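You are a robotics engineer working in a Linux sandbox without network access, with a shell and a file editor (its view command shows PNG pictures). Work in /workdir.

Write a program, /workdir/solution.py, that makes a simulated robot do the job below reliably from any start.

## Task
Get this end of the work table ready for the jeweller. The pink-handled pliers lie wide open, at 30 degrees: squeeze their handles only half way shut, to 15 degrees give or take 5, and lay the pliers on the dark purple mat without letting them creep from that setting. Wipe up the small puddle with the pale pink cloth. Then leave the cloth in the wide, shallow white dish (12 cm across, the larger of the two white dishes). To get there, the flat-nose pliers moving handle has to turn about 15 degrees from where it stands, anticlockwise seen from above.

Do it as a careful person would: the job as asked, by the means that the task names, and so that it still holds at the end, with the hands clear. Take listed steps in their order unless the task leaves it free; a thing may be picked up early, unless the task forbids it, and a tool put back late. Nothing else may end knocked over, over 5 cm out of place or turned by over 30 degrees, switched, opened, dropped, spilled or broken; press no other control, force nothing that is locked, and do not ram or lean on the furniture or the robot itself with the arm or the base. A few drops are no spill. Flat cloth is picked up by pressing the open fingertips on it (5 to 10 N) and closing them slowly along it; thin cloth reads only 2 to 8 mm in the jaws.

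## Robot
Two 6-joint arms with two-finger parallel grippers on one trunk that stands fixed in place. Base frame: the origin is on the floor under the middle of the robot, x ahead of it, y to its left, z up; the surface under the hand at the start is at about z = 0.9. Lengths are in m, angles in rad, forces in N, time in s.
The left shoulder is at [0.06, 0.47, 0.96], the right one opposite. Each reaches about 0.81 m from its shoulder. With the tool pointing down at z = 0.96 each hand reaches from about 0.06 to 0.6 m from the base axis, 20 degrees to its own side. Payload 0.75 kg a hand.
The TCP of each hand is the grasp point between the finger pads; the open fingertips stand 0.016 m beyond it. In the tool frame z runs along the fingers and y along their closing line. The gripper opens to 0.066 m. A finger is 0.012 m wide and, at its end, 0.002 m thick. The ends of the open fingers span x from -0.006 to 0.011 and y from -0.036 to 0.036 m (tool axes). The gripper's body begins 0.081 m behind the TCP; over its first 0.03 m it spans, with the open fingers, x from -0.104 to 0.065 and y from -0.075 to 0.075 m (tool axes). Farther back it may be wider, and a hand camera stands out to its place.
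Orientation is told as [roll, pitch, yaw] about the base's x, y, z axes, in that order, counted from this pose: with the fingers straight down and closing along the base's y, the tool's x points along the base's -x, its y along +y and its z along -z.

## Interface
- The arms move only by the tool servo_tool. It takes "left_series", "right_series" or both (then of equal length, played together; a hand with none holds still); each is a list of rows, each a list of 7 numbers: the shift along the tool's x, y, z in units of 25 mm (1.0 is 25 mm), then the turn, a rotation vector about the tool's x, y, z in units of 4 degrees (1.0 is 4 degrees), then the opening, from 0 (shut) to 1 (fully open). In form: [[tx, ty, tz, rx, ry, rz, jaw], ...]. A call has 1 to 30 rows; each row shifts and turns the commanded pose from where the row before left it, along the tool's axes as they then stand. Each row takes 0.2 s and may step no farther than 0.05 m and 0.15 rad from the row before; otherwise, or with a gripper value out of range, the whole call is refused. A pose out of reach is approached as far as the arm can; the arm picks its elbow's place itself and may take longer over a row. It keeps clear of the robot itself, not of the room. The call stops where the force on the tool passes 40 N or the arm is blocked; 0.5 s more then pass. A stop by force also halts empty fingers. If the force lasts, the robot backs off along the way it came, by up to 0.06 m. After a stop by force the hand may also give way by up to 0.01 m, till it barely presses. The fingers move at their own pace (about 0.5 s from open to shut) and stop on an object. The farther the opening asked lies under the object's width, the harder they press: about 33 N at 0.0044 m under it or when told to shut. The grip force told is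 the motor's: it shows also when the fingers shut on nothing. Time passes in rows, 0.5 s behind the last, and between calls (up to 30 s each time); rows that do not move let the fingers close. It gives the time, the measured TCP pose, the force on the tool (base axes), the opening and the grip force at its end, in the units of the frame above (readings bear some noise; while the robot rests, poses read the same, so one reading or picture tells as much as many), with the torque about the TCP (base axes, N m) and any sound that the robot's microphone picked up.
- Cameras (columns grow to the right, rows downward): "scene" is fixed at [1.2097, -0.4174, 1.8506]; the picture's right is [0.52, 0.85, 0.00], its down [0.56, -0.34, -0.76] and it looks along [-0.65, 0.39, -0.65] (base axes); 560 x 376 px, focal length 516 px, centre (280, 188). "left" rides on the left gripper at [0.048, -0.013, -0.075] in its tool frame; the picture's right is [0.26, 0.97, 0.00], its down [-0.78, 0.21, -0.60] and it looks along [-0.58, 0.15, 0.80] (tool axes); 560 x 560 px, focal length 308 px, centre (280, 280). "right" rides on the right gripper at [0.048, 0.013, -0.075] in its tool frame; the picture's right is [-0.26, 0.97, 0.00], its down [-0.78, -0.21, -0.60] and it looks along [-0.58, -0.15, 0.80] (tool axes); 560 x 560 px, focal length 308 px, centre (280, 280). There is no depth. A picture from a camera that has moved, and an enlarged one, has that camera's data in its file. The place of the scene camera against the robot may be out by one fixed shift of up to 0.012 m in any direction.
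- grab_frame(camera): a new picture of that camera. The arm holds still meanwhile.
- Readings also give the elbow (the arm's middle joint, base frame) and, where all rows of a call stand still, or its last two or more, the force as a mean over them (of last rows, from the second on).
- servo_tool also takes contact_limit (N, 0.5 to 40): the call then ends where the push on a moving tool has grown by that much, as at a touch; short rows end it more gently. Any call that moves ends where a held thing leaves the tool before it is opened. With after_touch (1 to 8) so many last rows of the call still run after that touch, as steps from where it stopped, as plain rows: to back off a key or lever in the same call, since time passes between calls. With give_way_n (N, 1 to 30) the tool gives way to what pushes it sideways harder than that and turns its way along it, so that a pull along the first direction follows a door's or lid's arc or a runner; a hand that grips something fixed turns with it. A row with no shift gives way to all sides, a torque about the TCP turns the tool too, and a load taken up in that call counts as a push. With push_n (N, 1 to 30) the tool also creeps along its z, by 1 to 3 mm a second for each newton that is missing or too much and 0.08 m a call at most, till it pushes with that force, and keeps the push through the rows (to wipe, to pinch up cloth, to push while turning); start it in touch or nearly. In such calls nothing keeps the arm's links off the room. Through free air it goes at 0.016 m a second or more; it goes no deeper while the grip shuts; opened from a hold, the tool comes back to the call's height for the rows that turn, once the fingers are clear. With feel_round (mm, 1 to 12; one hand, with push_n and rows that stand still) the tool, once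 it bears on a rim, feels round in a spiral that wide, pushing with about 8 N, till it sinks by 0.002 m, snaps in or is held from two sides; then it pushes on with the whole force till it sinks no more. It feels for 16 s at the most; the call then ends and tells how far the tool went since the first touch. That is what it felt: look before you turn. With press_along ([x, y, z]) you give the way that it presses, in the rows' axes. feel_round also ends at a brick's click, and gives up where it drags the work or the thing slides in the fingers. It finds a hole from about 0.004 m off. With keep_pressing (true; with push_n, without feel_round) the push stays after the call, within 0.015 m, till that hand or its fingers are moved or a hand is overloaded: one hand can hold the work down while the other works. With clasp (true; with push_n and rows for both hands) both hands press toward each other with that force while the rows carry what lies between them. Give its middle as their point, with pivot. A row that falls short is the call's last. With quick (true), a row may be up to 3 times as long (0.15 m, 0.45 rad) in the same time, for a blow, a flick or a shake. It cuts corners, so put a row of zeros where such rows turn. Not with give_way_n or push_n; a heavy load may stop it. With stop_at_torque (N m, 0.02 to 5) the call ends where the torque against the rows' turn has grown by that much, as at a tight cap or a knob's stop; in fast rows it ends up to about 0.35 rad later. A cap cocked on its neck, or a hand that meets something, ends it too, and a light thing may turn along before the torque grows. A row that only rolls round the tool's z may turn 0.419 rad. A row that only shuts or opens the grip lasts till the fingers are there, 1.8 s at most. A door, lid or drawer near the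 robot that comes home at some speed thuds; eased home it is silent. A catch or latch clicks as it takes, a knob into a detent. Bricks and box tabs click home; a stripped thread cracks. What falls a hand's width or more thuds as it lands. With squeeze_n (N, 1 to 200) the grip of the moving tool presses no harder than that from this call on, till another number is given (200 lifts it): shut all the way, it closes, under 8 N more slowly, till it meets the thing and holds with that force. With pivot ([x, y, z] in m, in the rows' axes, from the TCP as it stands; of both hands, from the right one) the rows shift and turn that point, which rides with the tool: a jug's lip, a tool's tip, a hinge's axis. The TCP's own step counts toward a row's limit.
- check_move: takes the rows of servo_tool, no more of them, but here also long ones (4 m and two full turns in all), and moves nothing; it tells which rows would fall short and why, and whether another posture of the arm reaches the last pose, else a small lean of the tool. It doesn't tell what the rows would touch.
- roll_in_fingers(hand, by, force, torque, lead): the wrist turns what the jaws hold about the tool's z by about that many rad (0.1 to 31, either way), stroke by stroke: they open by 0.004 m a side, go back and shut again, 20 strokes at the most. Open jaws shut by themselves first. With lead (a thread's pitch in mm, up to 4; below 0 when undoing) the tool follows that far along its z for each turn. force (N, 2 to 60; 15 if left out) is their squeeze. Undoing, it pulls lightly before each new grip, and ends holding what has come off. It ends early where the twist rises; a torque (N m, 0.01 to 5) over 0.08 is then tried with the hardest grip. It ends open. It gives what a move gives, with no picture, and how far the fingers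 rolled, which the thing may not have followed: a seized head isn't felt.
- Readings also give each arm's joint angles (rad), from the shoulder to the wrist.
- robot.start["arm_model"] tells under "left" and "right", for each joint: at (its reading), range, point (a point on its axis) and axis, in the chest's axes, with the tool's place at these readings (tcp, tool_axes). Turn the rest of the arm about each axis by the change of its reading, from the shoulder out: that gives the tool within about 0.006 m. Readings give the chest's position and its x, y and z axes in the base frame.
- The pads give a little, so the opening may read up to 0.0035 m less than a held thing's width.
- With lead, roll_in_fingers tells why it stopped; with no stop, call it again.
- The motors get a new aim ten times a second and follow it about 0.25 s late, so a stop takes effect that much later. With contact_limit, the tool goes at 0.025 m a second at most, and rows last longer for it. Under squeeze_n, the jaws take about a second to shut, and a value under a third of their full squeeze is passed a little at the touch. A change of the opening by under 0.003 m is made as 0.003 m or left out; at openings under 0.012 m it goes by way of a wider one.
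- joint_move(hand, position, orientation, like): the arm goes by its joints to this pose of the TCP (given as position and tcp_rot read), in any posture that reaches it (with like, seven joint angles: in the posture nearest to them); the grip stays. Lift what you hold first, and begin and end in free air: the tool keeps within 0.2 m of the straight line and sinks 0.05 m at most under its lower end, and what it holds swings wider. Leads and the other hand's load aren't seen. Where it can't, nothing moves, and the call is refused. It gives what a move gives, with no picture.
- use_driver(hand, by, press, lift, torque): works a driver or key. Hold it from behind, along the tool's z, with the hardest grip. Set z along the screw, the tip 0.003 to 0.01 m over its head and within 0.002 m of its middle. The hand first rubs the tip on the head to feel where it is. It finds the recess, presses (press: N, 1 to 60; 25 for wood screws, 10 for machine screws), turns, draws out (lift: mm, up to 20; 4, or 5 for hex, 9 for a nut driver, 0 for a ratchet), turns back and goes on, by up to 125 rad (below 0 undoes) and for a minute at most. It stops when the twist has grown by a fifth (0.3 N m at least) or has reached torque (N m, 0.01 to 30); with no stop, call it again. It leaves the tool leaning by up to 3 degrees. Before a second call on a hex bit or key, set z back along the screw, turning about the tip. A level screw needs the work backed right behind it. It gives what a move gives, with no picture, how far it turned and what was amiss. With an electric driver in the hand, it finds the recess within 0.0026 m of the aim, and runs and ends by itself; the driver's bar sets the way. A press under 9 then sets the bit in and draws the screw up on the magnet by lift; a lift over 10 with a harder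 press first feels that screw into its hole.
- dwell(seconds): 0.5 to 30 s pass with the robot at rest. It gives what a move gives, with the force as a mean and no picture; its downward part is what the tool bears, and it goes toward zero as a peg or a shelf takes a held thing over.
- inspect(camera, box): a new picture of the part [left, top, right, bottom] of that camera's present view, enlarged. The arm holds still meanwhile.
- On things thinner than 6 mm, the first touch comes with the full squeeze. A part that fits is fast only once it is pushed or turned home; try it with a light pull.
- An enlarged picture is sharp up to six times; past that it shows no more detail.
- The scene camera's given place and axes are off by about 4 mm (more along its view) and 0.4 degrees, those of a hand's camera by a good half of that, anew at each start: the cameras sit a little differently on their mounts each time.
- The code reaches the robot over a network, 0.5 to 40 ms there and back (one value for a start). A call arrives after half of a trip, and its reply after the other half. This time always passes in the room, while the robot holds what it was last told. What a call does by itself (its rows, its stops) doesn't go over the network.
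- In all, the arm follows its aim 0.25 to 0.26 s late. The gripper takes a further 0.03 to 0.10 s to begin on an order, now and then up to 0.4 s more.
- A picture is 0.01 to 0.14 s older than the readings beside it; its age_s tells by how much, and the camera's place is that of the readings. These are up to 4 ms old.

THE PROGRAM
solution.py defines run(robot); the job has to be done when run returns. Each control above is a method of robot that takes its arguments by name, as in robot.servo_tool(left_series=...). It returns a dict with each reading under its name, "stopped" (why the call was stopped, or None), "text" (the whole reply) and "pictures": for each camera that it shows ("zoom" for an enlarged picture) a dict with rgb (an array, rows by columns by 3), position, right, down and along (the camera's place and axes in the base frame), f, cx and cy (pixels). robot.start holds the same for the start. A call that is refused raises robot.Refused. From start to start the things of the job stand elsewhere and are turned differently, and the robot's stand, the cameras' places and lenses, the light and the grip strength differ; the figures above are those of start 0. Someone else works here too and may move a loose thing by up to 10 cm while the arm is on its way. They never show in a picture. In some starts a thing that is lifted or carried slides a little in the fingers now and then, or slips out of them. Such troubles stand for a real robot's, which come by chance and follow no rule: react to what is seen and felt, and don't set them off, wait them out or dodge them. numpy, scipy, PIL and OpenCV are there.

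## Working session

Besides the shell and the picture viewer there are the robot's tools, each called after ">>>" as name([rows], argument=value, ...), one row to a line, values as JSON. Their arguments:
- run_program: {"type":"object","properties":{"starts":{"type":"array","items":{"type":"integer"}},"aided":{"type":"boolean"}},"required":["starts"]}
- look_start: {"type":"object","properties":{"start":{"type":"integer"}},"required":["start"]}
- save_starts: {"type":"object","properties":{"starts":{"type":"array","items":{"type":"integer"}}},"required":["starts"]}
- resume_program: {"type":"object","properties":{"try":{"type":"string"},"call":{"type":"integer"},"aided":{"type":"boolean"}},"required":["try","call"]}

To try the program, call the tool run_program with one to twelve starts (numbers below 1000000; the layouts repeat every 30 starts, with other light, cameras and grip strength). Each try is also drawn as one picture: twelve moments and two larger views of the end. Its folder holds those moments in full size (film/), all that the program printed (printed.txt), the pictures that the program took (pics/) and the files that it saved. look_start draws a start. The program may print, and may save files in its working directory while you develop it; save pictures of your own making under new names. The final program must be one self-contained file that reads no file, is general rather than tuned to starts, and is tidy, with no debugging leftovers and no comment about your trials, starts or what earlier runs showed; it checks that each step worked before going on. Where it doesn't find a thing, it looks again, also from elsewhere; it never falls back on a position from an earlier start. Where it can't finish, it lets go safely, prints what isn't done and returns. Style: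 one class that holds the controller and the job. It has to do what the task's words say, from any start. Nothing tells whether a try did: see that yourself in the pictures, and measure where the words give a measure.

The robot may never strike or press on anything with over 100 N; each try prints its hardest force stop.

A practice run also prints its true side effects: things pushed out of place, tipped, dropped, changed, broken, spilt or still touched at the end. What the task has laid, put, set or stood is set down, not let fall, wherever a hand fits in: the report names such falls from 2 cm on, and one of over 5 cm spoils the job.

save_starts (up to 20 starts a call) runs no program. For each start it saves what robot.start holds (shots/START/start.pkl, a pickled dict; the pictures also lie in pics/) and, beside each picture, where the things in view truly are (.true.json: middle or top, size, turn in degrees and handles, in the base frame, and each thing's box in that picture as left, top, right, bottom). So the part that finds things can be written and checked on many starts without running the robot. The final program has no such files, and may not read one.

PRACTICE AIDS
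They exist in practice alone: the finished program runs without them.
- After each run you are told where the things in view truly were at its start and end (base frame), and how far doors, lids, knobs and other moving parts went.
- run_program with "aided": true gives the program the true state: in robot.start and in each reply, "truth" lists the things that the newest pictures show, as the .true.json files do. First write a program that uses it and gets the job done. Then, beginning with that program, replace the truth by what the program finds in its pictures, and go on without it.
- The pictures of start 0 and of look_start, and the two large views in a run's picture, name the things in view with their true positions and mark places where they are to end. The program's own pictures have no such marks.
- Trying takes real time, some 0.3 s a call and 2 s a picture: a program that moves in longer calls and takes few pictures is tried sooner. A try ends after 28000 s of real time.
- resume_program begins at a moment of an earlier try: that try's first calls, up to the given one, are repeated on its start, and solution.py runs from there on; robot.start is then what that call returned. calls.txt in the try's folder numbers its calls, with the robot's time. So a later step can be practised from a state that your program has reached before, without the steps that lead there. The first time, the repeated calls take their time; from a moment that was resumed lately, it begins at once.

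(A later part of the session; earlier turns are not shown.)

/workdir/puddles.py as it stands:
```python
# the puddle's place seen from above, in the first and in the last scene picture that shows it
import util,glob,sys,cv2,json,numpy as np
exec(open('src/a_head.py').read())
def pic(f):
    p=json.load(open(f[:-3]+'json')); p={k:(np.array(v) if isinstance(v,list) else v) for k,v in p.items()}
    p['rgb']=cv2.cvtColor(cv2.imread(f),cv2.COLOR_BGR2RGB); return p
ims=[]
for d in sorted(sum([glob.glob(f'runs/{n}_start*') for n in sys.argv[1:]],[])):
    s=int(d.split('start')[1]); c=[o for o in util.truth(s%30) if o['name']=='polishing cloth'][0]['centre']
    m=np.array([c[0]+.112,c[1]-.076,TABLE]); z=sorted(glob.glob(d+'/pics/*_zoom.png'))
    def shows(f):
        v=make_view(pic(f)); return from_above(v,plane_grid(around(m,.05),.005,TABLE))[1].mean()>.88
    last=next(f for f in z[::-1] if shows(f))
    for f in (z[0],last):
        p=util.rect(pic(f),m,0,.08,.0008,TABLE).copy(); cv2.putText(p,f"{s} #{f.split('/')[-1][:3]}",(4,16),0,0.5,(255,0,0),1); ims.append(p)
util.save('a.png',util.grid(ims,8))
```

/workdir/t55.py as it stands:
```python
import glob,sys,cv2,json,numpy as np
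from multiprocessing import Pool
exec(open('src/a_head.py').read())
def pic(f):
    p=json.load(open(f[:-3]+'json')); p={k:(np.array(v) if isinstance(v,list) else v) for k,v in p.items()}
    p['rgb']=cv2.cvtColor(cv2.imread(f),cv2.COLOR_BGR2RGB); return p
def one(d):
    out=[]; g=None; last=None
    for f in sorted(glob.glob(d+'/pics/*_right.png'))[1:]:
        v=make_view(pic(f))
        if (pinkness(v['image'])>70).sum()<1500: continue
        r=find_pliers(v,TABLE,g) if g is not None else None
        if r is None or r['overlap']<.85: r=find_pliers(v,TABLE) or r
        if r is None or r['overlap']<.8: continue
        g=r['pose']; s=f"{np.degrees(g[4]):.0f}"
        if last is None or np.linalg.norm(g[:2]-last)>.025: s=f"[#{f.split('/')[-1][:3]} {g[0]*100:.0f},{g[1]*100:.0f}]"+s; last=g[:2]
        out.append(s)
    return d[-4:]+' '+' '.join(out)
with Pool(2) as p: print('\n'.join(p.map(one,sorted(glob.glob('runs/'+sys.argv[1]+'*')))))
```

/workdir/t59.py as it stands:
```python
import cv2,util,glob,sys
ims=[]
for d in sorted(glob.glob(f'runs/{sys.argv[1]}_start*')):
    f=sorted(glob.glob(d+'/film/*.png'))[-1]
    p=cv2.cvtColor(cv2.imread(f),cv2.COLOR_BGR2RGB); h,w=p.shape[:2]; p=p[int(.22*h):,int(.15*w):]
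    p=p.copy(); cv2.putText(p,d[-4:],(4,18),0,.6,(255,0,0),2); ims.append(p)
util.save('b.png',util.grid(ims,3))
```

>>> run_program(starts=[1070,1071,1072,1073,1074,1075,1076,1077,1078,1079])

```text
start 1070: the program ran to its end; ended at 277 s after 165 calls; force stops 0; side effects: none; picture: runs/048_start1070/film.png
truly, at the start (base frame, m): flat-nose pliers moving handle middle [0.532, -0.159, 0.905], turned to 30.0 degrees (shut 0.0, open 30.0); flat-nose pliers middle [0.49, -0.164, 0.905], turned -90.0 degrees; bead mat top [0.339, -0.229, 0.904], turned -5.0 degrees; polishing cloth middle [0.388, 0.006, 0.901], its own corners [[0.461, 0.085, 0.902], [0.314, 0.079, 0.902], [0.316, -0.068, 0.901], [0.463, -0.061, 0.901]], 100% lying open; drip dish top [0.596, 0.129, 0.904], turned 97.0 degrees; bead mat middle [0.339, -0.229, 0.902], turned -5.0 degrees; plain ring middle [0.42, 0.13, 0.903], turned 180.0 degrees; plain ring middle [0.47, 0.13, 0.903], turned 180.0 degrees; ring reducing press ram middle [0.47, 0.31, 1.037], slid to -0.0 (shut 0.0, open 0.046); ring reducing press lever middle [0.5, 0.284, 1.203], turned to -0.0 degrees (shut 0.0, open 65.0); drip dish middle [0.596, 0.129, 0.911], turned 97.0 degrees; glass bead middle [0.571, 0.323, 0.909], turned 161.0 degrees
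truly, at the end (base frame, m): flat-nose pliers moving handle middle [0.326, -0.211, 0.909], turned to 16.2 degrees (shut 0.0, open 30.0); flat-nose pliers middle [0.34, -0.244, 0.909], turned 3.0 degrees; bead mat top [0.339, -0.231, 0.904], turned -5.0 degrees; polishing cloth middle [0.613, 0.141, 0.922], its own corners [[0.611, 0.101, 0.908], [0.591, 0.118, 0.921], [0.62, 0.095, 0.908], [0.611, 0.15, 0.909]], 22% lying open; drip dish top [0.596, 0.129, 0.904], turned 97.0 degrees; ring reducing press ram middle [0.47, 0.31, 1.037], slid to -0.0 (shut 0.0, open 0.046); ring reducing press lever middle [0.5, 0.284, 1.203], turned to -0.0 degrees (shut 0.0, open 65.0); bead mat middle [0.339, -0.231, 0.902], turned -5.0 degrees; glass bead middle [0.57, 0.421, 0.909], turned -161.0 degrees; glass bead middle [0.57, 0.396, 0.909], turned -177.0 degrees; glass bead middle [0.571, 0.38, 0.909], turned -161.0 degrees; glass bead middle [0.571, 0.363, 0.909], turned 157.0 degrees; glass bead middle [0.59, 0.397, 0.909], turned -159.0 degrees; glass bead middle [0.589, 0.38, 0.909], turned 174.0 degrees; glass bead middle [0.57, 0.339, 0.909], turned -178.0 degrees; glass bead middle [0.571, 0.323, 0.909], turned 161.0 degrees
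truly, parts that move: flat-nose pliers moving handle turns from 0 (shut) to 30 (open) degrees: 30 at the start, 15.2 to 30 on the way, 16.2 at the end; ring reducing press ram slides from 0 (shut) to 46 (open) mm: -0 at the start, -0 to -0 on the way, -0 at the end; ring reducing press lever turns from 0 (shut) to 65 (open) degrees: -0 at the start, -0 to -0 on the way, -0 at the end
Done: the pliers lie half shut on the mat, the table is dry and the cloth is in the dish.

start 1071: the program ran to its end; ended at 270 s after 162 calls; force stops 0; side effects: none; picture: runs/048_start1071/film.png
truly, at the start (base frame, m): flat-nose pliers moving handle middle [0.523, -0.065, 0.905], turned to 30.0 degrees (shut 0.0, open 30.0); flat-nose pliers middle [0.484, -0.051, 0.905], turned -117.0 degrees; bead mat top [0.313, -0.134, 0.904], turned -21.0 degrees; polishing cloth middle [0.388, 0.106, 0.901], its own corners [[0.461, 0.185, 0.902], [0.314, 0.179, 0.902], [0.316, 0.032, 0.901], [0.463, 0.039, 0.901]], 100% lying open; drip dish top [0.591, 0.224, 0.904], turned 27.0 degrees; plain ring middle [0.42, 0.23, 0.903], turned 180.0 degrees; plain ring middle [0.47, 0.23, 0.903], turned 180.0 degrees; bead mat middle [0.313, -0.134, 0.902], turned -21.0 degrees; ring reducing press ram middle [0.47, 0.41, 1.037], slid to -0.0 (shut 0.0, open 0.046); drip dish middle [0.591, 0.224, 0.911], turned 27.0 degrees
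truly, at the end (base frame, m): flat-nose pliers moving handle middle [0.297, -0.118, 0.909], turned to 14.6 degrees (shut 0.0, open 30.0); flat-nose pliers middle [0.302, -0.152, 0.909], turned -13.0 degrees; bead mat top [0.312, -0.14, 0.904], turned -21.0 degrees; polishing cloth middle [0.603, 0.214, 0.923], its own corners [[0.588, 0.233, 0.905], [0.568, 0.178, 0.911], [0.621, 0.231, 0.91], [0.642, 0.212, 0.911]], 26% lying open; ring reducing press ram middle [0.47, 0.41, 1.037], slid to -0.0 (shut 0.0, open 0.046); plain ring middle [0.42, 0.23, 0.903], turned 180.0 degrees; bead sorting tray middle [0.605, 0.48, 0.91], turned 180.0 degrees; plain ring middle [0.47, 0.23, 0.903], turned 180.0 degrees; bead mat middle [0.312, -0.14, 0.902], turned -21.0 degrees
truly, parts that move: flat-nose pliers moving handle turns from 0 (shut) to 30 (open) degrees: 30 at the start, 14.6 to 30 on the way, 14.6 at the end; ring reducing press ram slides from 0 (shut) to 46 (open) mm: -0 at the start, -0 to -0 on the way, -0 at the end; ring reducing press lever turns from 0 (shut) to 65 (open) degrees: -0 at the start, -0 to -0 on the way, -0 at the end; composing table clasps drawer slides from 0 (shut) to 668 (open) mm: 0 at the start, 0 to 0 on the way, 0 at the end
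Done: the pliers lie half shut on the mat, the table is dry and the cloth is in the dish.

start 1072: the program ran to its end; ended at 243 s after 153 calls; force stops 0; side effects: none; picture: runs/048_start1072/film.png
truly, at the start (base frame, m): flat-nose pliers moving handle middle [0.508, -0.044, 0.905], turned to 30.0 degrees (shut 0.0, open 30.0); flat-nose pliers middle [0.472, -0.064, 0.905], turned -68.0 degrees; bead mat top [0.337, -0.174, 0.904], turned -9.0 degrees; polishing cloth middle [0.388, 0.106, 0.901], its own corners [[0.461, 0.185, 0.902], [0.314, 0.179, 0.902], [0.316, 0.032, 0.901], [0.463, 0.039, 0.901]], 100% lying open; drip dish top [0.6, 0.26, 0.904], turned -59.0 degrees; bead mat middle [0.337, -0.174, 0.902], turned -9.0 degrees; plain ring middle [0.42, 0.23, 0.903], turned 180.0 degrees; plain ring middle [0.47, 0.23, 0.903], turned 180.0 degrees; ring reducing press ram middle [0.47, 0.41, 1.037], slid to -0.0 (shut 0.0, open 0.046); ring reducing press lever middle [0.5, 0.384, 1.203], turned to -0.0 degrees (shut 0.0, open 65.0); drip dish middle [0.6, 0.26, 0.911], turned -59.0 degrees; glass bead middle [0.571, 0.423, 0.909], turned 161.0 degrees; glass bead middle [0.57, 0.439, 0.909], turned -178.0 degrees; glass bead middle [0.589, 0.421, 0.909], turned 176.0 degrees; glass bead middle [0.59, 0.438, 0.909], turned 156.0 degrees; glass bead middle [0.571, 0.463, 0.909], turned 157.0 degrees
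truly, at the end (base frame, m): flat-nose pliers moving handle middle [0.32, -0.154, 0.909], turned to 15.6 degrees (shut 0.0, open 30.0); flat-nose pliers middle [0.333, -0.187, 0.909], turned 1.0 degrees; bead mat top [0.337, -0.174, 0.904], turned -9.0 degrees; polishing cloth middle [0.609, 0.252, 0.923], its own corners [[0.587, 0.23, 0.907], [0.552, 0.259, 0.91], [0.636, 0.272, 0.905], [0.648, 0.235, 0.913]], 26% lying open; drip dish top [0.6, 0.26, 0.904], turned -59.0 degrees; ring reducing press ram middle [0.47, 0.41, 1.037], slid to -0.0 (shut 0.0, open 0.046); ring reducing press lever middle [0.5, 0.384, 1.203], turned to -0.0 degrees (shut 0.0, open 65.0); glass bead middle [0.571, 0.463, 0.909], turned 157.0 degrees; glass bead middle [0.57, 0.439, 0.909], turned -178.0 degrees; glass bead middle [0.571, 0.423, 0.909], turned 161.0 degrees; plain ring middle [0.42, 0.23, 0.903], turned 180.0 degrees; glass bead middle [0.59, 0.438, 0.909], turned 156.0 degrees; glass bead middle [0.589, 0.421, 0.909], turned 176.0 degrees; bead sorting tray middle [0.605, 0.48, 0.91], turned 180.0 degrees; bead mat middle [0.337, -0.174, 0.902], turned -9.0 degrees; plain ring middle [0.47, 0.23, 0.903], turned 180.0 degrees
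truly, parts that move: flat-nose pliers moving handle turns from 0 (shut) to 30 (open) degrees: 30 at the start, 15.6 to 30 on the way, 15.6 at the end; ring reducing press ram slides from 0 (shut) to 46 (open) mm: -0 at the start, -0 to -0 on the way, -0 at the end; ring reducing press lever turns from 0 (shut) to 65 (open) degrees: -0 at the start, -0 to -0 on the way, -0 at the end
Done: the pliers lie half shut on the mat, the table is dry and the cloth is in the dish.

start 1073: the program ran to its end; ended at 321 s after 206 calls; force stops 0; side effects: none; picture: runs/048_start1073/film.png
truly, at the start (base frame, m): flat-nose pliers moving handle middle [0.532, -0.159, 0.905], turned to 30.0 degrees (shut 0.0, open 30.0); flat-nose pliers middle [0.49, -0.164, 0.905], turned -90.0 degrees; bead mat top [0.308, -0.257, 0.904], turned -54.0 degrees; polishing cloth middle [0.388, 0.006, 0.901], its own corners [[0.461, 0.085, 0.902], [0.314, 0.079, 0.902], [0.316, -0.068, 0.901], [0.463, -0.061, 0.901]], 100% lying open; drip dish top [0.611, 0.158, 0.904], turned 167.0 degrees; bead mat middle [0.308, -0.257, 0.902], turned -54.0 degrees; plain ring middle [0.42, 0.13, 0.903], turned 180.0 degrees; plain ring middle [0.47, 0.13, 0.903], turned 180.0 degrees; ring reducing press ram middle [0.47, 0.31, 1.037], slid to -0.0 (shut 0.0, open 0.046); ring reducing press lever middle [0.5, 0.284, 1.203], turned to -0.0 degrees (shut 0.0, open 65.0); drip dish middle [0.611, 0.158, 0.911], turned 167.0 degrees; glass bead middle [0.571, 0.323, 0.909], turned 161.0 degrees; glass bead middle [0.57, 0.339, 0.909], turned -178.0 degrees; glass bead middle [0.589, 0.321, 0.909], turned 176.0 degrees
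truly, at the end (base frame, m): flat-nose pliers moving handle middle [0.311, -0.236, 0.909], turned to 17.4 degrees (shut 0.0, open 30.0); flat-nose pliers middle [0.294, -0.268, 0.909], turned -46.0 degrees; bead mat top [0.305, -0.261, 0.904], turned -54.0 degrees; polishing cloth middle [0.61, 0.155, 0.92], its own corners [[0.621, 0.157, 0.91], [0.566, 0.147, 0.905], [0.67, 0.117, 0.906], [0.595, 0.153, 0.905]], 33% lying open; drip dish top [0.611, 0.158, 0.904], turned 167.0 degrees; ring reducing press ram middle [0.47, 0.31, 1.037], slid to -0.0 (shut 0.0, open 0.046); bead mat middle [0.305, -0.261, 0.902], turned -54.0 degrees; ring reducing press lever middle [0.5, 0.284, 1.203], turned to -0.0 degrees (shut 0.0, open 65.0); glass bead middle [0.571, 0.438, 0.909], turned 175.0 degrees; glass bead middle [0.57, 0.396, 0.909], turned -177.0 degrees; glass bead middle [0.571, 0.38, 0.909], turned -161.0 degrees; glass bead middle [0.59, 0.397, 0.909], turned -159.0 degrees; glass bead middle [0.589, 0.38, 0.909], turned 174.0 degrees; glass bead middle [0.57, 0.339, 0.909], turned -178.0 degrees; glass bead middle [0.621, 0.455, 0.909], turned -177.0 degrees; glass bead middle [0.571, 0.323, 0.909], turned 161.0 degrees
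truly, parts that move: flat-nose pliers moving handle turns from 0 (shut) to 30 (open) degrees: 30 at the start, 11.3 to 30 on the way, 17.4 at the end; ring reducing press ram slides from 0 (shut) to 46 (open) mm: -0 at the start, -0 to -0 on the way, -0 at the end; ring reducing press lever turns from 0 (shut) to 65 (open) degrees: -0 at the start, -0 to -0 on the way, -0 at the end
Done: the pliers lie half shut on the mat, the table is dry and the cloth is in the dish.

start 1074: the program ran to its end; ended at 262 s after 162 calls; force stops 0; side effects: none; picture: runs/048_start1074/film.png
truly, at the start (base frame, m): flat-nose pliers moving handle middle [0.532, -0.209, 0.905], turned to 30.0 degrees (shut 0.0, open 30.0); flat-nose pliers middle [0.49, -0.214, 0.905], turned -90.0 degrees; bead mat top [0.366, -0.343, 0.904], turned -145.0 degrees; polishing cloth middle [0.388, -0.044, 0.901], its own corners [[0.461, 0.035, 0.902], [0.314, 0.029, 0.902], [0.316, -0.118, 0.901], [0.463, -0.111, 0.901]], 100% lying open; drip dish top [0.598, 0.082, 0.904], turned 174.0 degrees; plain ring middle [0.42, 0.08, 0.903], turned 180.0 degrees; plain ring middle [0.47, 0.08, 0.903], turned 180.0 degrees; bead mat middle [0.366, -0.343, 0.902], turned -145.0 degrees; ring reducing press ram middle [0.47, 0.26, 1.037], slid to -0.0 (shut 0.0, open 0.046); ring reducing press lever middle [0.5, 0.234, 1.203], turned to -0.0 degrees (shut 0.0, open 65.0); drip dish middle [0.598, 0.082, 0.911], turned 174.0 degrees; glass bead middle [0.571, 0.273, 0.909], turned 161.0 degrees; glass bead middle [0.57, 0.289, 0.909], turned -178.0 degrees; glass bead middle [0.589, 0.271, 0.909], turned 176.0 degrees; glass bead middle [0.59, 0.288, 0.909], turned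 156.0 degrees; glass bead middle [0.571, 0.313, 0.909], turned 157.0 degrees
truly, at the end (base frame, m): flat-nose pliers moving handle middle [0.388, -0.35, 0.909], turned to 17.3 degrees (shut 0.0, open 30.0); flat-nose pliers middle [0.356, -0.333, 0.909], turned -136.0 degrees; bead mat top [0.364, -0.343, 0.904], turned -145.0 degrees; polishing cloth middle [0.612, 0.079, 0.922], its own corners [[0.625, 0.105, 0.908], [0.596, 0.077, 0.918], [0.578, 0.061, 0.909], [0.636, 0.08, 0.91]], 24% lying open; bead mat middle [0.364, -0.343, 0.902], turned -145.0 degrees; ring reducing press ram middle [0.47, 0.26, 1.037], slid to -0.0 (shut 0.0, open 0.046); ring reducing press lever middle [0.5, 0.234, 1.203], turned to -0.0 degrees (shut 0.0, open 65.0); glass bead middle [0.571, 0.313, 0.909], turned 157.0 degrees; glass bead middle [0.57, 0.289, 0.909], turned -178.0 degrees; bead sorting tray middle [0.605, 0.33, 0.91], turned 180.0 degrees; glass bead middle [0.571, 0.273, 0.909], turned 161.0 degrees; glass bead middle [0.59, 0.288, 0.909], turned 156.0 degrees; glass bead middle [0.589, 0.271, 0.909], turned 176.0 degrees; glass bead middle [0.621, 0.289, 0.909], turned -180.0 degrees
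truly, parts that move: flat-nose pliers moving handle turns from 0 (shut) to 30 (open) degrees: 30 at the start, 13.6 to 30 on the way, 17.3 at the end; ring reducing press ram slides from 0 (shut) to 46 (open) mm: -0 at the start, -0 to -0 on the way, -0 at the end; ring reducing press lever turns from 0 (shut) to 65 (open) degrees: -0 at the start, -0 to -0 on the way, -0 at the end
Done: the pliers lie half shut on the mat, the table is dry and the cloth is in the dish.

start 1075: the program ran to its end; ended at 259 s after 165 calls; force stops 0; side effects: none; picture: runs/048_start1075/film.png
truly, at the start (base frame, m): flat-nose pliers moving handle middle [0.518, -0.155, 0.905], turned to 30.0 degrees (shut 0.0, open 30.0); flat-nose pliers middle [0.489, -0.126, 0.905], turned -141.0 degrees; bead mat top [0.327, -0.201, 0.904], turned -88.0 degrees; polishing cloth middle [0.388, 0.056, 0.901], its own corners [[0.461, 0.135, 0.902], [0.314, 0.129, 0.902], [0.316, -0.018, 0.901], [0.463, -0.011, 0.901]], 100% lying open; drip dish top [0.609, 0.213, 0.904], turned 134.0 degrees; plain ring middle [0.42, 0.18, 0.903], turned 180.0 degrees; plain ring middle [0.47, 0.18, 0.903], turned 180.0 degrees; ring reducing press ram middle [0.47, 0.36, 1.037], slid to -0.0 (shut 0.0, open 0.046); bead mat middle [0.327, -0.201, 0.902], turned -88.0 degrees; ring reducing press lever middle [0.5, 0.334, 1.203], turned to -0.0 degrees (shut 0.0, open 65.0); drip dish middle [0.609, 0.213, 0.911], turned 134.0 degrees
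truly, at the end (base frame, m): flat-nose pliers moving handle middle [0.306, -0.216, 0.909], turned to 14.4 degrees (shut 0.0, open 30.0); flat-nose pliers middle [0.336, -0.198, 0.909], turned 100.0 degrees; bead mat top [0.324, -0.201, 0.904], turned -88.0 degrees; polishing cloth middle [0.616, 0.203, 0.921], its own corners [[0.606, 0.199, 0.905], [0.567, 0.205, 0.905], [0.635, 0.207, 0.913], [0.659, 0.205, 0.909]], 24% lying open; drip dish top [0.609, 0.213, 0.904], turned 134.0 degrees; ring reducing press ram middle [0.47, 0.36, 1.037], slid to -0.0 (shut 0.0, open 0.046); ring reducing press lever middle [0.5, 0.334, 1.203], turned to -0.0 degrees (shut 0.0, open 65.0); bead mat middle [0.324, -0.201, 0.902], turned -88.0 degrees; bead sorting tray middle [0.605, 0.43, 0.91], turned 180.0 degrees; plain ring middle [0.47, 0.18, 0.903], turned 180.0 degrees
truly, parts that move: flat-nose pliers moving handle turns from 0 (shut) to 30 (open) degrees: 30 at the start, 14.3 to 30 on the way, 14.4 at the end; ring reducing press ram slides from 0 (shut) to 46 (open) mm: -0 at the start, -0 to -0 on the way, -0 at the end; ring reducing press lever turns from 0 (shut) to 65 (open) degrees: -0 at the start, -0 to -0 on the way, -0 at the end; composing table clasps drawer slides from 0 (shut) to 668 (open) mm: 0 at the start, 0 to 0 on the way, 0 at the end; composing table chains drawer slides from 0 (shut) to 668 (open) mm: 0 at the start, 0 to 0 on the way, 0 at the end
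Done: the pliers lie half shut on the mat, the table is dry and the cloth is in the dish.

start 1076: the program ran to its end; ended at 245 s after 157 calls; force stops 0; side effects: none; picture: runs/048_start1076/film.png
truly, at the start (base frame, m): flat-nose pliers moving handle middle [0.522, -0.112, 0.905], turned to 30.0 degrees (shut 0.0, open 30.0); flat-nose pliers middle [0.481, -0.111, 0.905], turned -99.0 degrees; bead mat top [0.365, -0.201, 0.904], turned 62.0 degrees; polishing cloth middle [0.388, 0.056, 0.901], its own corners [[0.461, 0.135, 0.902], [0.314, 0.129, 0.902], [0.316, -0.018, 0.901], [0.463, -0.011, 0.901]], 100% lying open; drip dish top [0.595, 0.183, 0.904], turned -51.0 degrees; bead mat middle [0.365, -0.201, 0.902], turned 62.0 degrees; plain ring middle [0.42, 0.18, 0.903], turned 180.0 degrees; plain ring middle [0.47, 0.18, 0.903], turned 180.0 degrees; ring reducing press ram middle [0.47, 0.36, 1.037], slid to -0.0 (shut 0.0, open 0.046); ring reducing press lever middle [0.5, 0.334, 1.203], turned to -0.0 degrees (shut 0.0, open 65.0); drip dish middle [0.595, 0.183, 0.911], turned -51.0 degrees; glass bead middle [0.571, 0.373, 0.909], turned 161.0 degrees; glass bead middle [0.57, 0.389, 0.909], turned -178.0 degrees; glass bead middle [0.589, 0.371, 0.909], turned 176.0 degrees
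truly, at the end (base frame, m): flat-nose pliers moving handle middle [0.388, -0.195, 0.909], turned to 14.1 degrees (shut 0.0, open 30.0); flat-nose pliers middle [0.354, -0.196, 0.909], turned -111.0 degrees; bead mat top [0.365, -0.201, 0.904], turned 62.0 degrees; polishing cloth middle [0.609, 0.178, 0.923], its own corners [[0.591, 0.179, 0.905], [0.558, 0.161, 0.905], [0.611, 0.163, 0.905], [0.651, 0.177, 0.922]], 24% lying open; drip dish top [0.595, 0.183, 0.904], turned -51.0 degrees; ring reducing press ram middle [0.47, 0.36, 1.037], slid to -0.0 (shut 0.0, open 0.046); ring reducing press lever middle [0.5, 0.334, 1.203], turned to -0.0 degrees (shut 0.0, open 65.0); glass bead middle [0.57, 0.446, 0.909], turned -177.0 degrees; glass bead middle [0.571, 0.43, 0.909], turned -161.0 degrees; glass bead middle [0.571, 0.413, 0.909], turned 157.0 degrees; glass bead middle [0.57, 0.389, 0.909], turned -178.0 degrees; bead mat middle [0.365, -0.201, 0.902], turned 62.0 degrees; glass bead middle [0.589, 0.43, 0.909], turned 174.0 degrees; glass bead middle [0.571, 0.373, 0.909], turned 161.0 degrees; glass bead middle [0.59, 0.388, 0.909], turned 156.0 degrees; bead sorting tray middle [0.605, 0.43, 0.91], turned 180.0 degrees
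truly, parts that move: flat-nose pliers moving handle turns from 0 (shut) to 30 (open) degrees: 30 at the start, 14 to 30 on the way, 14.1 at the end; ring reducing press ram slides from 0 (shut) to 46 (open) mm: -0 at the start, -0 to -0 on the way, -0 at the end; ring reducing press lever turns from 0 (shut) to 65 (open) degrees: -0 at the start, -0 to -0 on the way, -0 at the end
Done: the pliers lie half shut on the mat, the table is dry and the cloth is in the dish.

start 1077: the program ran to its end; ended at 326 s after 212 calls; force stops 0; side effects: none; picture: runs/048_start1077/film.png
truly, at the start (base frame, m): flat-nose pliers moving handle middle [0.54, -0.166, 0.905], turned to 30.0 degrees (shut 0.0, open 30.0); flat-nose pliers middle [0.504, -0.144, 0.905], turned -128.0 degrees; bead mat top [0.344, -0.248, 0.904], turned 92.0 degrees; polishing cloth middle [0.388, 0.007, 0.901], its own corners [[0.461, 0.085, 0.902], [0.314, 0.079, 0.902], [0.316, -0.068, 0.901], [0.463, -0.061, 0.901]], 100% lying open; drip dish top [0.584, 0.147, 0.904], turned -163.0 degrees; bead mat middle [0.344, -0.248, 0.902], turned 92.0 degrees; plain ring middle [0.42, 0.13, 0.903], turned -180.0 degrees; plain ring middle [0.47, 0.13, 0.903], turned -180.0 degrees; ring reducing press ram middle [0.47, 0.31, 1.037], slid to -0.0 (shut 0.0, open 0.046); ring reducing press lever middle [0.5, 0.284, 1.203], turned to -0.0 degrees (shut 0.0, open 65.0); drip dish middle [0.584, 0.147, 0.911], turned -163.0 degrees; glass bead middle [0.571, 0.323, 0.909], turned 161.0 degrees; glass bead middle [0.57, 0.339, 0.909], turned -178.0 degrees; glass bead middle [0.589, 0.322, 0.909], turned 176.0 degrees; glass bead middle [0.59, 0.338, 0.909], turned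 156.0 degrees
truly, at the end (base frame, m): flat-nose pliers moving handle middle [0.361, -0.231, 0.909], turned to 16.9 degrees (shut 0.0, open 30.0); flat-nose pliers middle [0.329, -0.247, 0.909], turned -81.0 degrees; bead mat top [0.344, -0.248, 0.904], turned 92.0 degrees; polishing cloth middle [0.586, 0.146, 0.917], its own corners [[0.577, 0.142, 0.906], [0.559, 0.129, 0.912], [0.566, 0.104, 0.905], [0.586, 0.143, 0.924]], 24% lying open; drip dish top [0.584, 0.147, 0.904], turned -163.0 degrees; ring reducing press ram middle [0.47, 0.31, 1.037], slid to -0.0 (shut 0.0, open 0.046); ring reducing press lever middle [0.5, 0.284, 1.203], turned to -0.0 degrees (shut 0.0, open 65.0); bead mat middle [0.344, -0.248, 0.902], turned 92.0 degrees; glass bead middle [0.57, 0.455, 0.909], turned -175.0 degrees; glass bead middle [0.571, 0.439, 0.909], turned 175.0 degrees; glass bead middle [0.57, 0.396, 0.909], turned -177.0 degrees; glass bead middle [0.589, 0.455, 0.909], turned 163.0 degrees; glass bead middle [0.57, 0.381, 0.909], turned -161.0 degrees; glass bead middle [0.59, 0.437, 0.909], turned 166.0 degrees; glass bead middle [0.59, 0.398, 0.909], turned -159.0 degrees; glass bead middle [0.589, 0.38, 0.909], turned 174.0 degrees
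truly, parts that move: flat-nose pliers moving handle turns from 0 (shut) to 30 (open) degrees: 30 at the start, 15.2 to 30 on the way, 16.9 at the end; ring reducing press ram slides from 0 (shut) to 46 (open) mm: -0 at the start, -0 to -0 on the way, -0 at the end; ring reducing press lever turns from 0 (shut) to 65 (open) degrees: -0 at the start, -0 to -0 on the way, -0 at the end
Done: the pliers lie half shut on the mat, the table is dry and the cloth is in the dish.

start 1078: the program ran to its end; ended at 290 s after 191 calls; force stops 0; side effects: none; picture: runs/048_start1078/film.png
truly, at the start (base frame, m): flat-nose pliers moving handle middle [0.509, -0.145, 0.905], turned to 30.0 degrees (shut 0.0, open 30.0); flat-nose pliers middle [0.47, -0.159, 0.905], turned -76.0 degrees; bead mat top [0.319, -0.212, 0.904], turned 42.0 degrees; polishing cloth middle [0.388, 0.007, 0.901], its own corners [[0.461, 0.085, 0.902], [0.314, 0.079, 0.902], [0.316, -0.068, 0.901], [0.463, -0.061, 0.901]], 100% lying open; drip dish top [0.611, 0.171, 0.904], turned -35.0 degrees; bead mat middle [0.319, -0.212, 0.902], turned 42.0 degrees; plain ring middle [0.42, 0.13, 0.903], turned -180.0 degrees; plain ring middle [0.47, 0.13, 0.903], turned -180.0 degrees; ring reducing press ram middle [0.47, 0.31, 1.037], slid to -0.0 (shut 0.0, open 0.046); ring reducing press lever middle [0.5, 0.284, 1.203], turned to -0.0 degrees (shut 0.0, open 65.0); drip dish middle [0.611, 0.171, 0.911], turned -35.0 degrees; glass bead middle [0.571, 0.323, 0.909], turned 161.0 degrees; glass bead middle [0.57, 0.339, 0.909], turned -178.0 degrees; glass bead middle [0.589, 0.322, 0.909], turned 176.0 degrees
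truly, at the end (base frame, m): flat-nose pliers moving handle middle [0.34, -0.212, 0.909], turned to 15.5 degrees (shut 0.0, open 30.0); flat-nose pliers middle [0.308, -0.199, 0.909], turned -131.0 degrees; bead mat top [0.314, -0.211, 0.904], turned 42.0 degrees; polishing cloth middle [0.615, 0.17, 0.917], its own corners [[0.635, 0.175, 0.913], [0.58, 0.163, 0.905], [0.597, 0.138, 0.906], [0.607, 0.169, 0.907]], 25% lying open; drip dish top [0.611, 0.171, 0.904], turned -35.0 degrees; ring reducing press ram middle [0.47, 0.31, 1.037], slid to -0.0 (shut 0.0, open 0.046); ring reducing press lever middle [0.5, 0.284, 1.203], turned to -0.0 degrees (shut 0.0, open 65.0); bead mat middle [0.314, -0.211, 0.902], turned 42.0 degrees; glass bead middle [0.571, 0.364, 0.909], turned 157.0 degrees; glass bead middle [0.57, 0.339, 0.909], turned -178.0 degrees; glass bead middle [0.571, 0.323, 0.909], turned 161.0 degrees; bead sorting tray middle [0.605, 0.38, 0.91], turned 180.0 degrees; glass bead middle [0.59, 0.338, 0.909], turned 156.0 degrees; glass bead middle [0.589, 0.322, 0.909], turned 176.0 degrees; glass bead middle [0.621, 0.322, 0.909], turned 171.0 degrees
truly, parts that move: flat-nose pliers moving handle turns from 0 (shut) to 30 (open) degrees: 30 at the start, 14.9 to 30 on the way, 15.5 at the end; ring reducing press ram slides from 0 (shut) to 46 (open) mm: -0 at the start, -0 to -0 on the way, -0 at the end; ring reducing press lever turns from 0 (shut) to 65 (open) degrees: -0 at the start, -0 to -0 on the way, -0 at the end
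Done: the pliers lie half shut on the mat, the table is dry and the cloth is in the dish.

start 1079: the program ran to its end; ended at 255 s after 163 calls; force stops 0; side effects: none; picture: runs/048_start1079/film.png
truly, at the start (base frame, m): flat-nose pliers moving handle middle [0.532, -0.209, 0.905], turned to 30.0 degrees (shut 0.0, open 30.0); flat-nose pliers middle [0.49, -0.214, 0.905], turned -90.0 degrees; bead mat top [0.396, -0.29, 0.904], turned -78.0 degrees; polishing cloth middle [0.388, -0.044, 0.901], its own corners [[0.461, 0.035, 0.902], [0.314, 0.029, 0.902], [0.316, -0.118, 0.901], [0.463, -0.111, 0.901]], 100% lying open; drip dish top [0.562, 0.082, 0.904], turned 105.0 degrees; bead mat middle [0.396, -0.29, 0.902], turned -78.0 degrees; plain ring middle [0.42, 0.08, 0.903], turned 180.0 degrees; plain ring middle [0.47, 0.08, 0.903], turned 180.0 degrees; ring reducing press ram middle [0.47, 0.26, 1.037], slid to -0.0 (shut 0.0, open 0.046); drip dish middle [0.562, 0.082, 0.911], turned 105.0 degrees; ring reducing press lever middle [0.5, 0.234, 1.203], turned to -0.0 degrees (shut 0.0, open 65.0)
truly, at the end (base frame, m): flat-nose pliers moving handle middle [0.41, -0.27, 0.909], turned to 13.4 degrees (shut 0.0, open 30.0); flat-nose pliers middle [0.384, -0.292, 0.909], turned -72.0 degrees; bead mat top [0.395, -0.29, 0.904], turned -78.0 degrees; polishing cloth middle [0.574, 0.083, 0.916], its own corners [[0.604, 0.091, 0.905], [0.556, 0.085, 0.905], [0.538, 0.05, 0.907], [0.566, 0.086, 0.914]], 23% lying open; drip dish top [0.562, 0.082, 0.904], turned 105.0 degrees; ring reducing press ram middle [0.47, 0.26, 1.037], slid to -0.0 (shut 0.0, open 0.046); bead mat middle [0.395, -0.29, 0.902],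 turned -78.0 degrees; ring reducing press lever middle [0.5, 0.234, 1.203], turned to -0.0 degrees (shut 0.0, open 65.0); bead sorting tray middle [0.605, 0.33, 0.91], turned 180.0 degrees
truly, parts that move: flat-nose pliers moving handle turns from 0 (shut) to 30 (open) degrees: 30 at the start, 13.4 to 30 on the way, 13.4 at the end; ring reducing press ram slides from 0 (shut) to 46 (open) mm: -0 at the start, -0 to -0 on the way, -0 at the end; ring reducing press lever turns from 0 (shut) to 65 (open) degrees: -0 at the start, -0 to -0 on the way, -0 at the end
Done: the pliers lie half shut on the mat, the table is dry and the cloth is in the dish.
```

```bash
cd /workdir && python3 puddles.py 048 && python3 t59.py 048 && timeout 540 python3 t55.py 048
```

```text
1070 [#015 50,-20]29 30 30 29 29 29 29 29 27 25 23 22 20 17 15 15 14 14 14 [#125 36,-24]17 17
1071 [#024 48,-7]30 30 28 28 28 28 28 27 26 25 24 20 19 15 16 16 15 15 [#140 32,-15]15 15
1072 [#015 49,-8]30 30 30 30 30 30 30 30 28 27 23 22 22 19 19 16 15 16 16 16 [#129 36,-18]15 15
1073 [#015 50,-19]30 30 30 30 30 30 30 30 29 29 28 28 24 23 21 19 18 11 11 11 11 11 11 11 12 14 18 17 17 17 18 [#171 31,-28]17 17
1074 [#015 50,-25]29 29 29 29 29 29 29 28 28 28 25 23 21 20 18 13 12 13 13 13 [#122 34,-36]17 17
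1075 [#015 48,-15]30 30 30 30 30 30 30 30 30 30 27 23 22 19 17 17 16 15 15 15 15 [#135 33,-17]14 14 15
1076 [#015 49,-13]30 30 30 31 30 30 29 28 28 27 27 23 18 18 17 16 16 16 16 14 14 14 14 14 [#134 35,-22]14 14
1077 [#015 50,-18]29 29 29 29 29 29 29 29 28 28 27 26 23 22 21 18 16 15 14 14 15 15 [#130 35,-28]16 16 17
1078 [#015 49,-18]29 29 29 29 29 29 29 28 28 27 27 19 19 19 17 16 15 14 14 14 15 [#151 30,-23]15 15
1079 [#015 51,-24]29 29 29 29 29 29 29 29 29 29 29 24 23 19 18 18 13 13 12 12 12 [#122 41,-32]11 12
```

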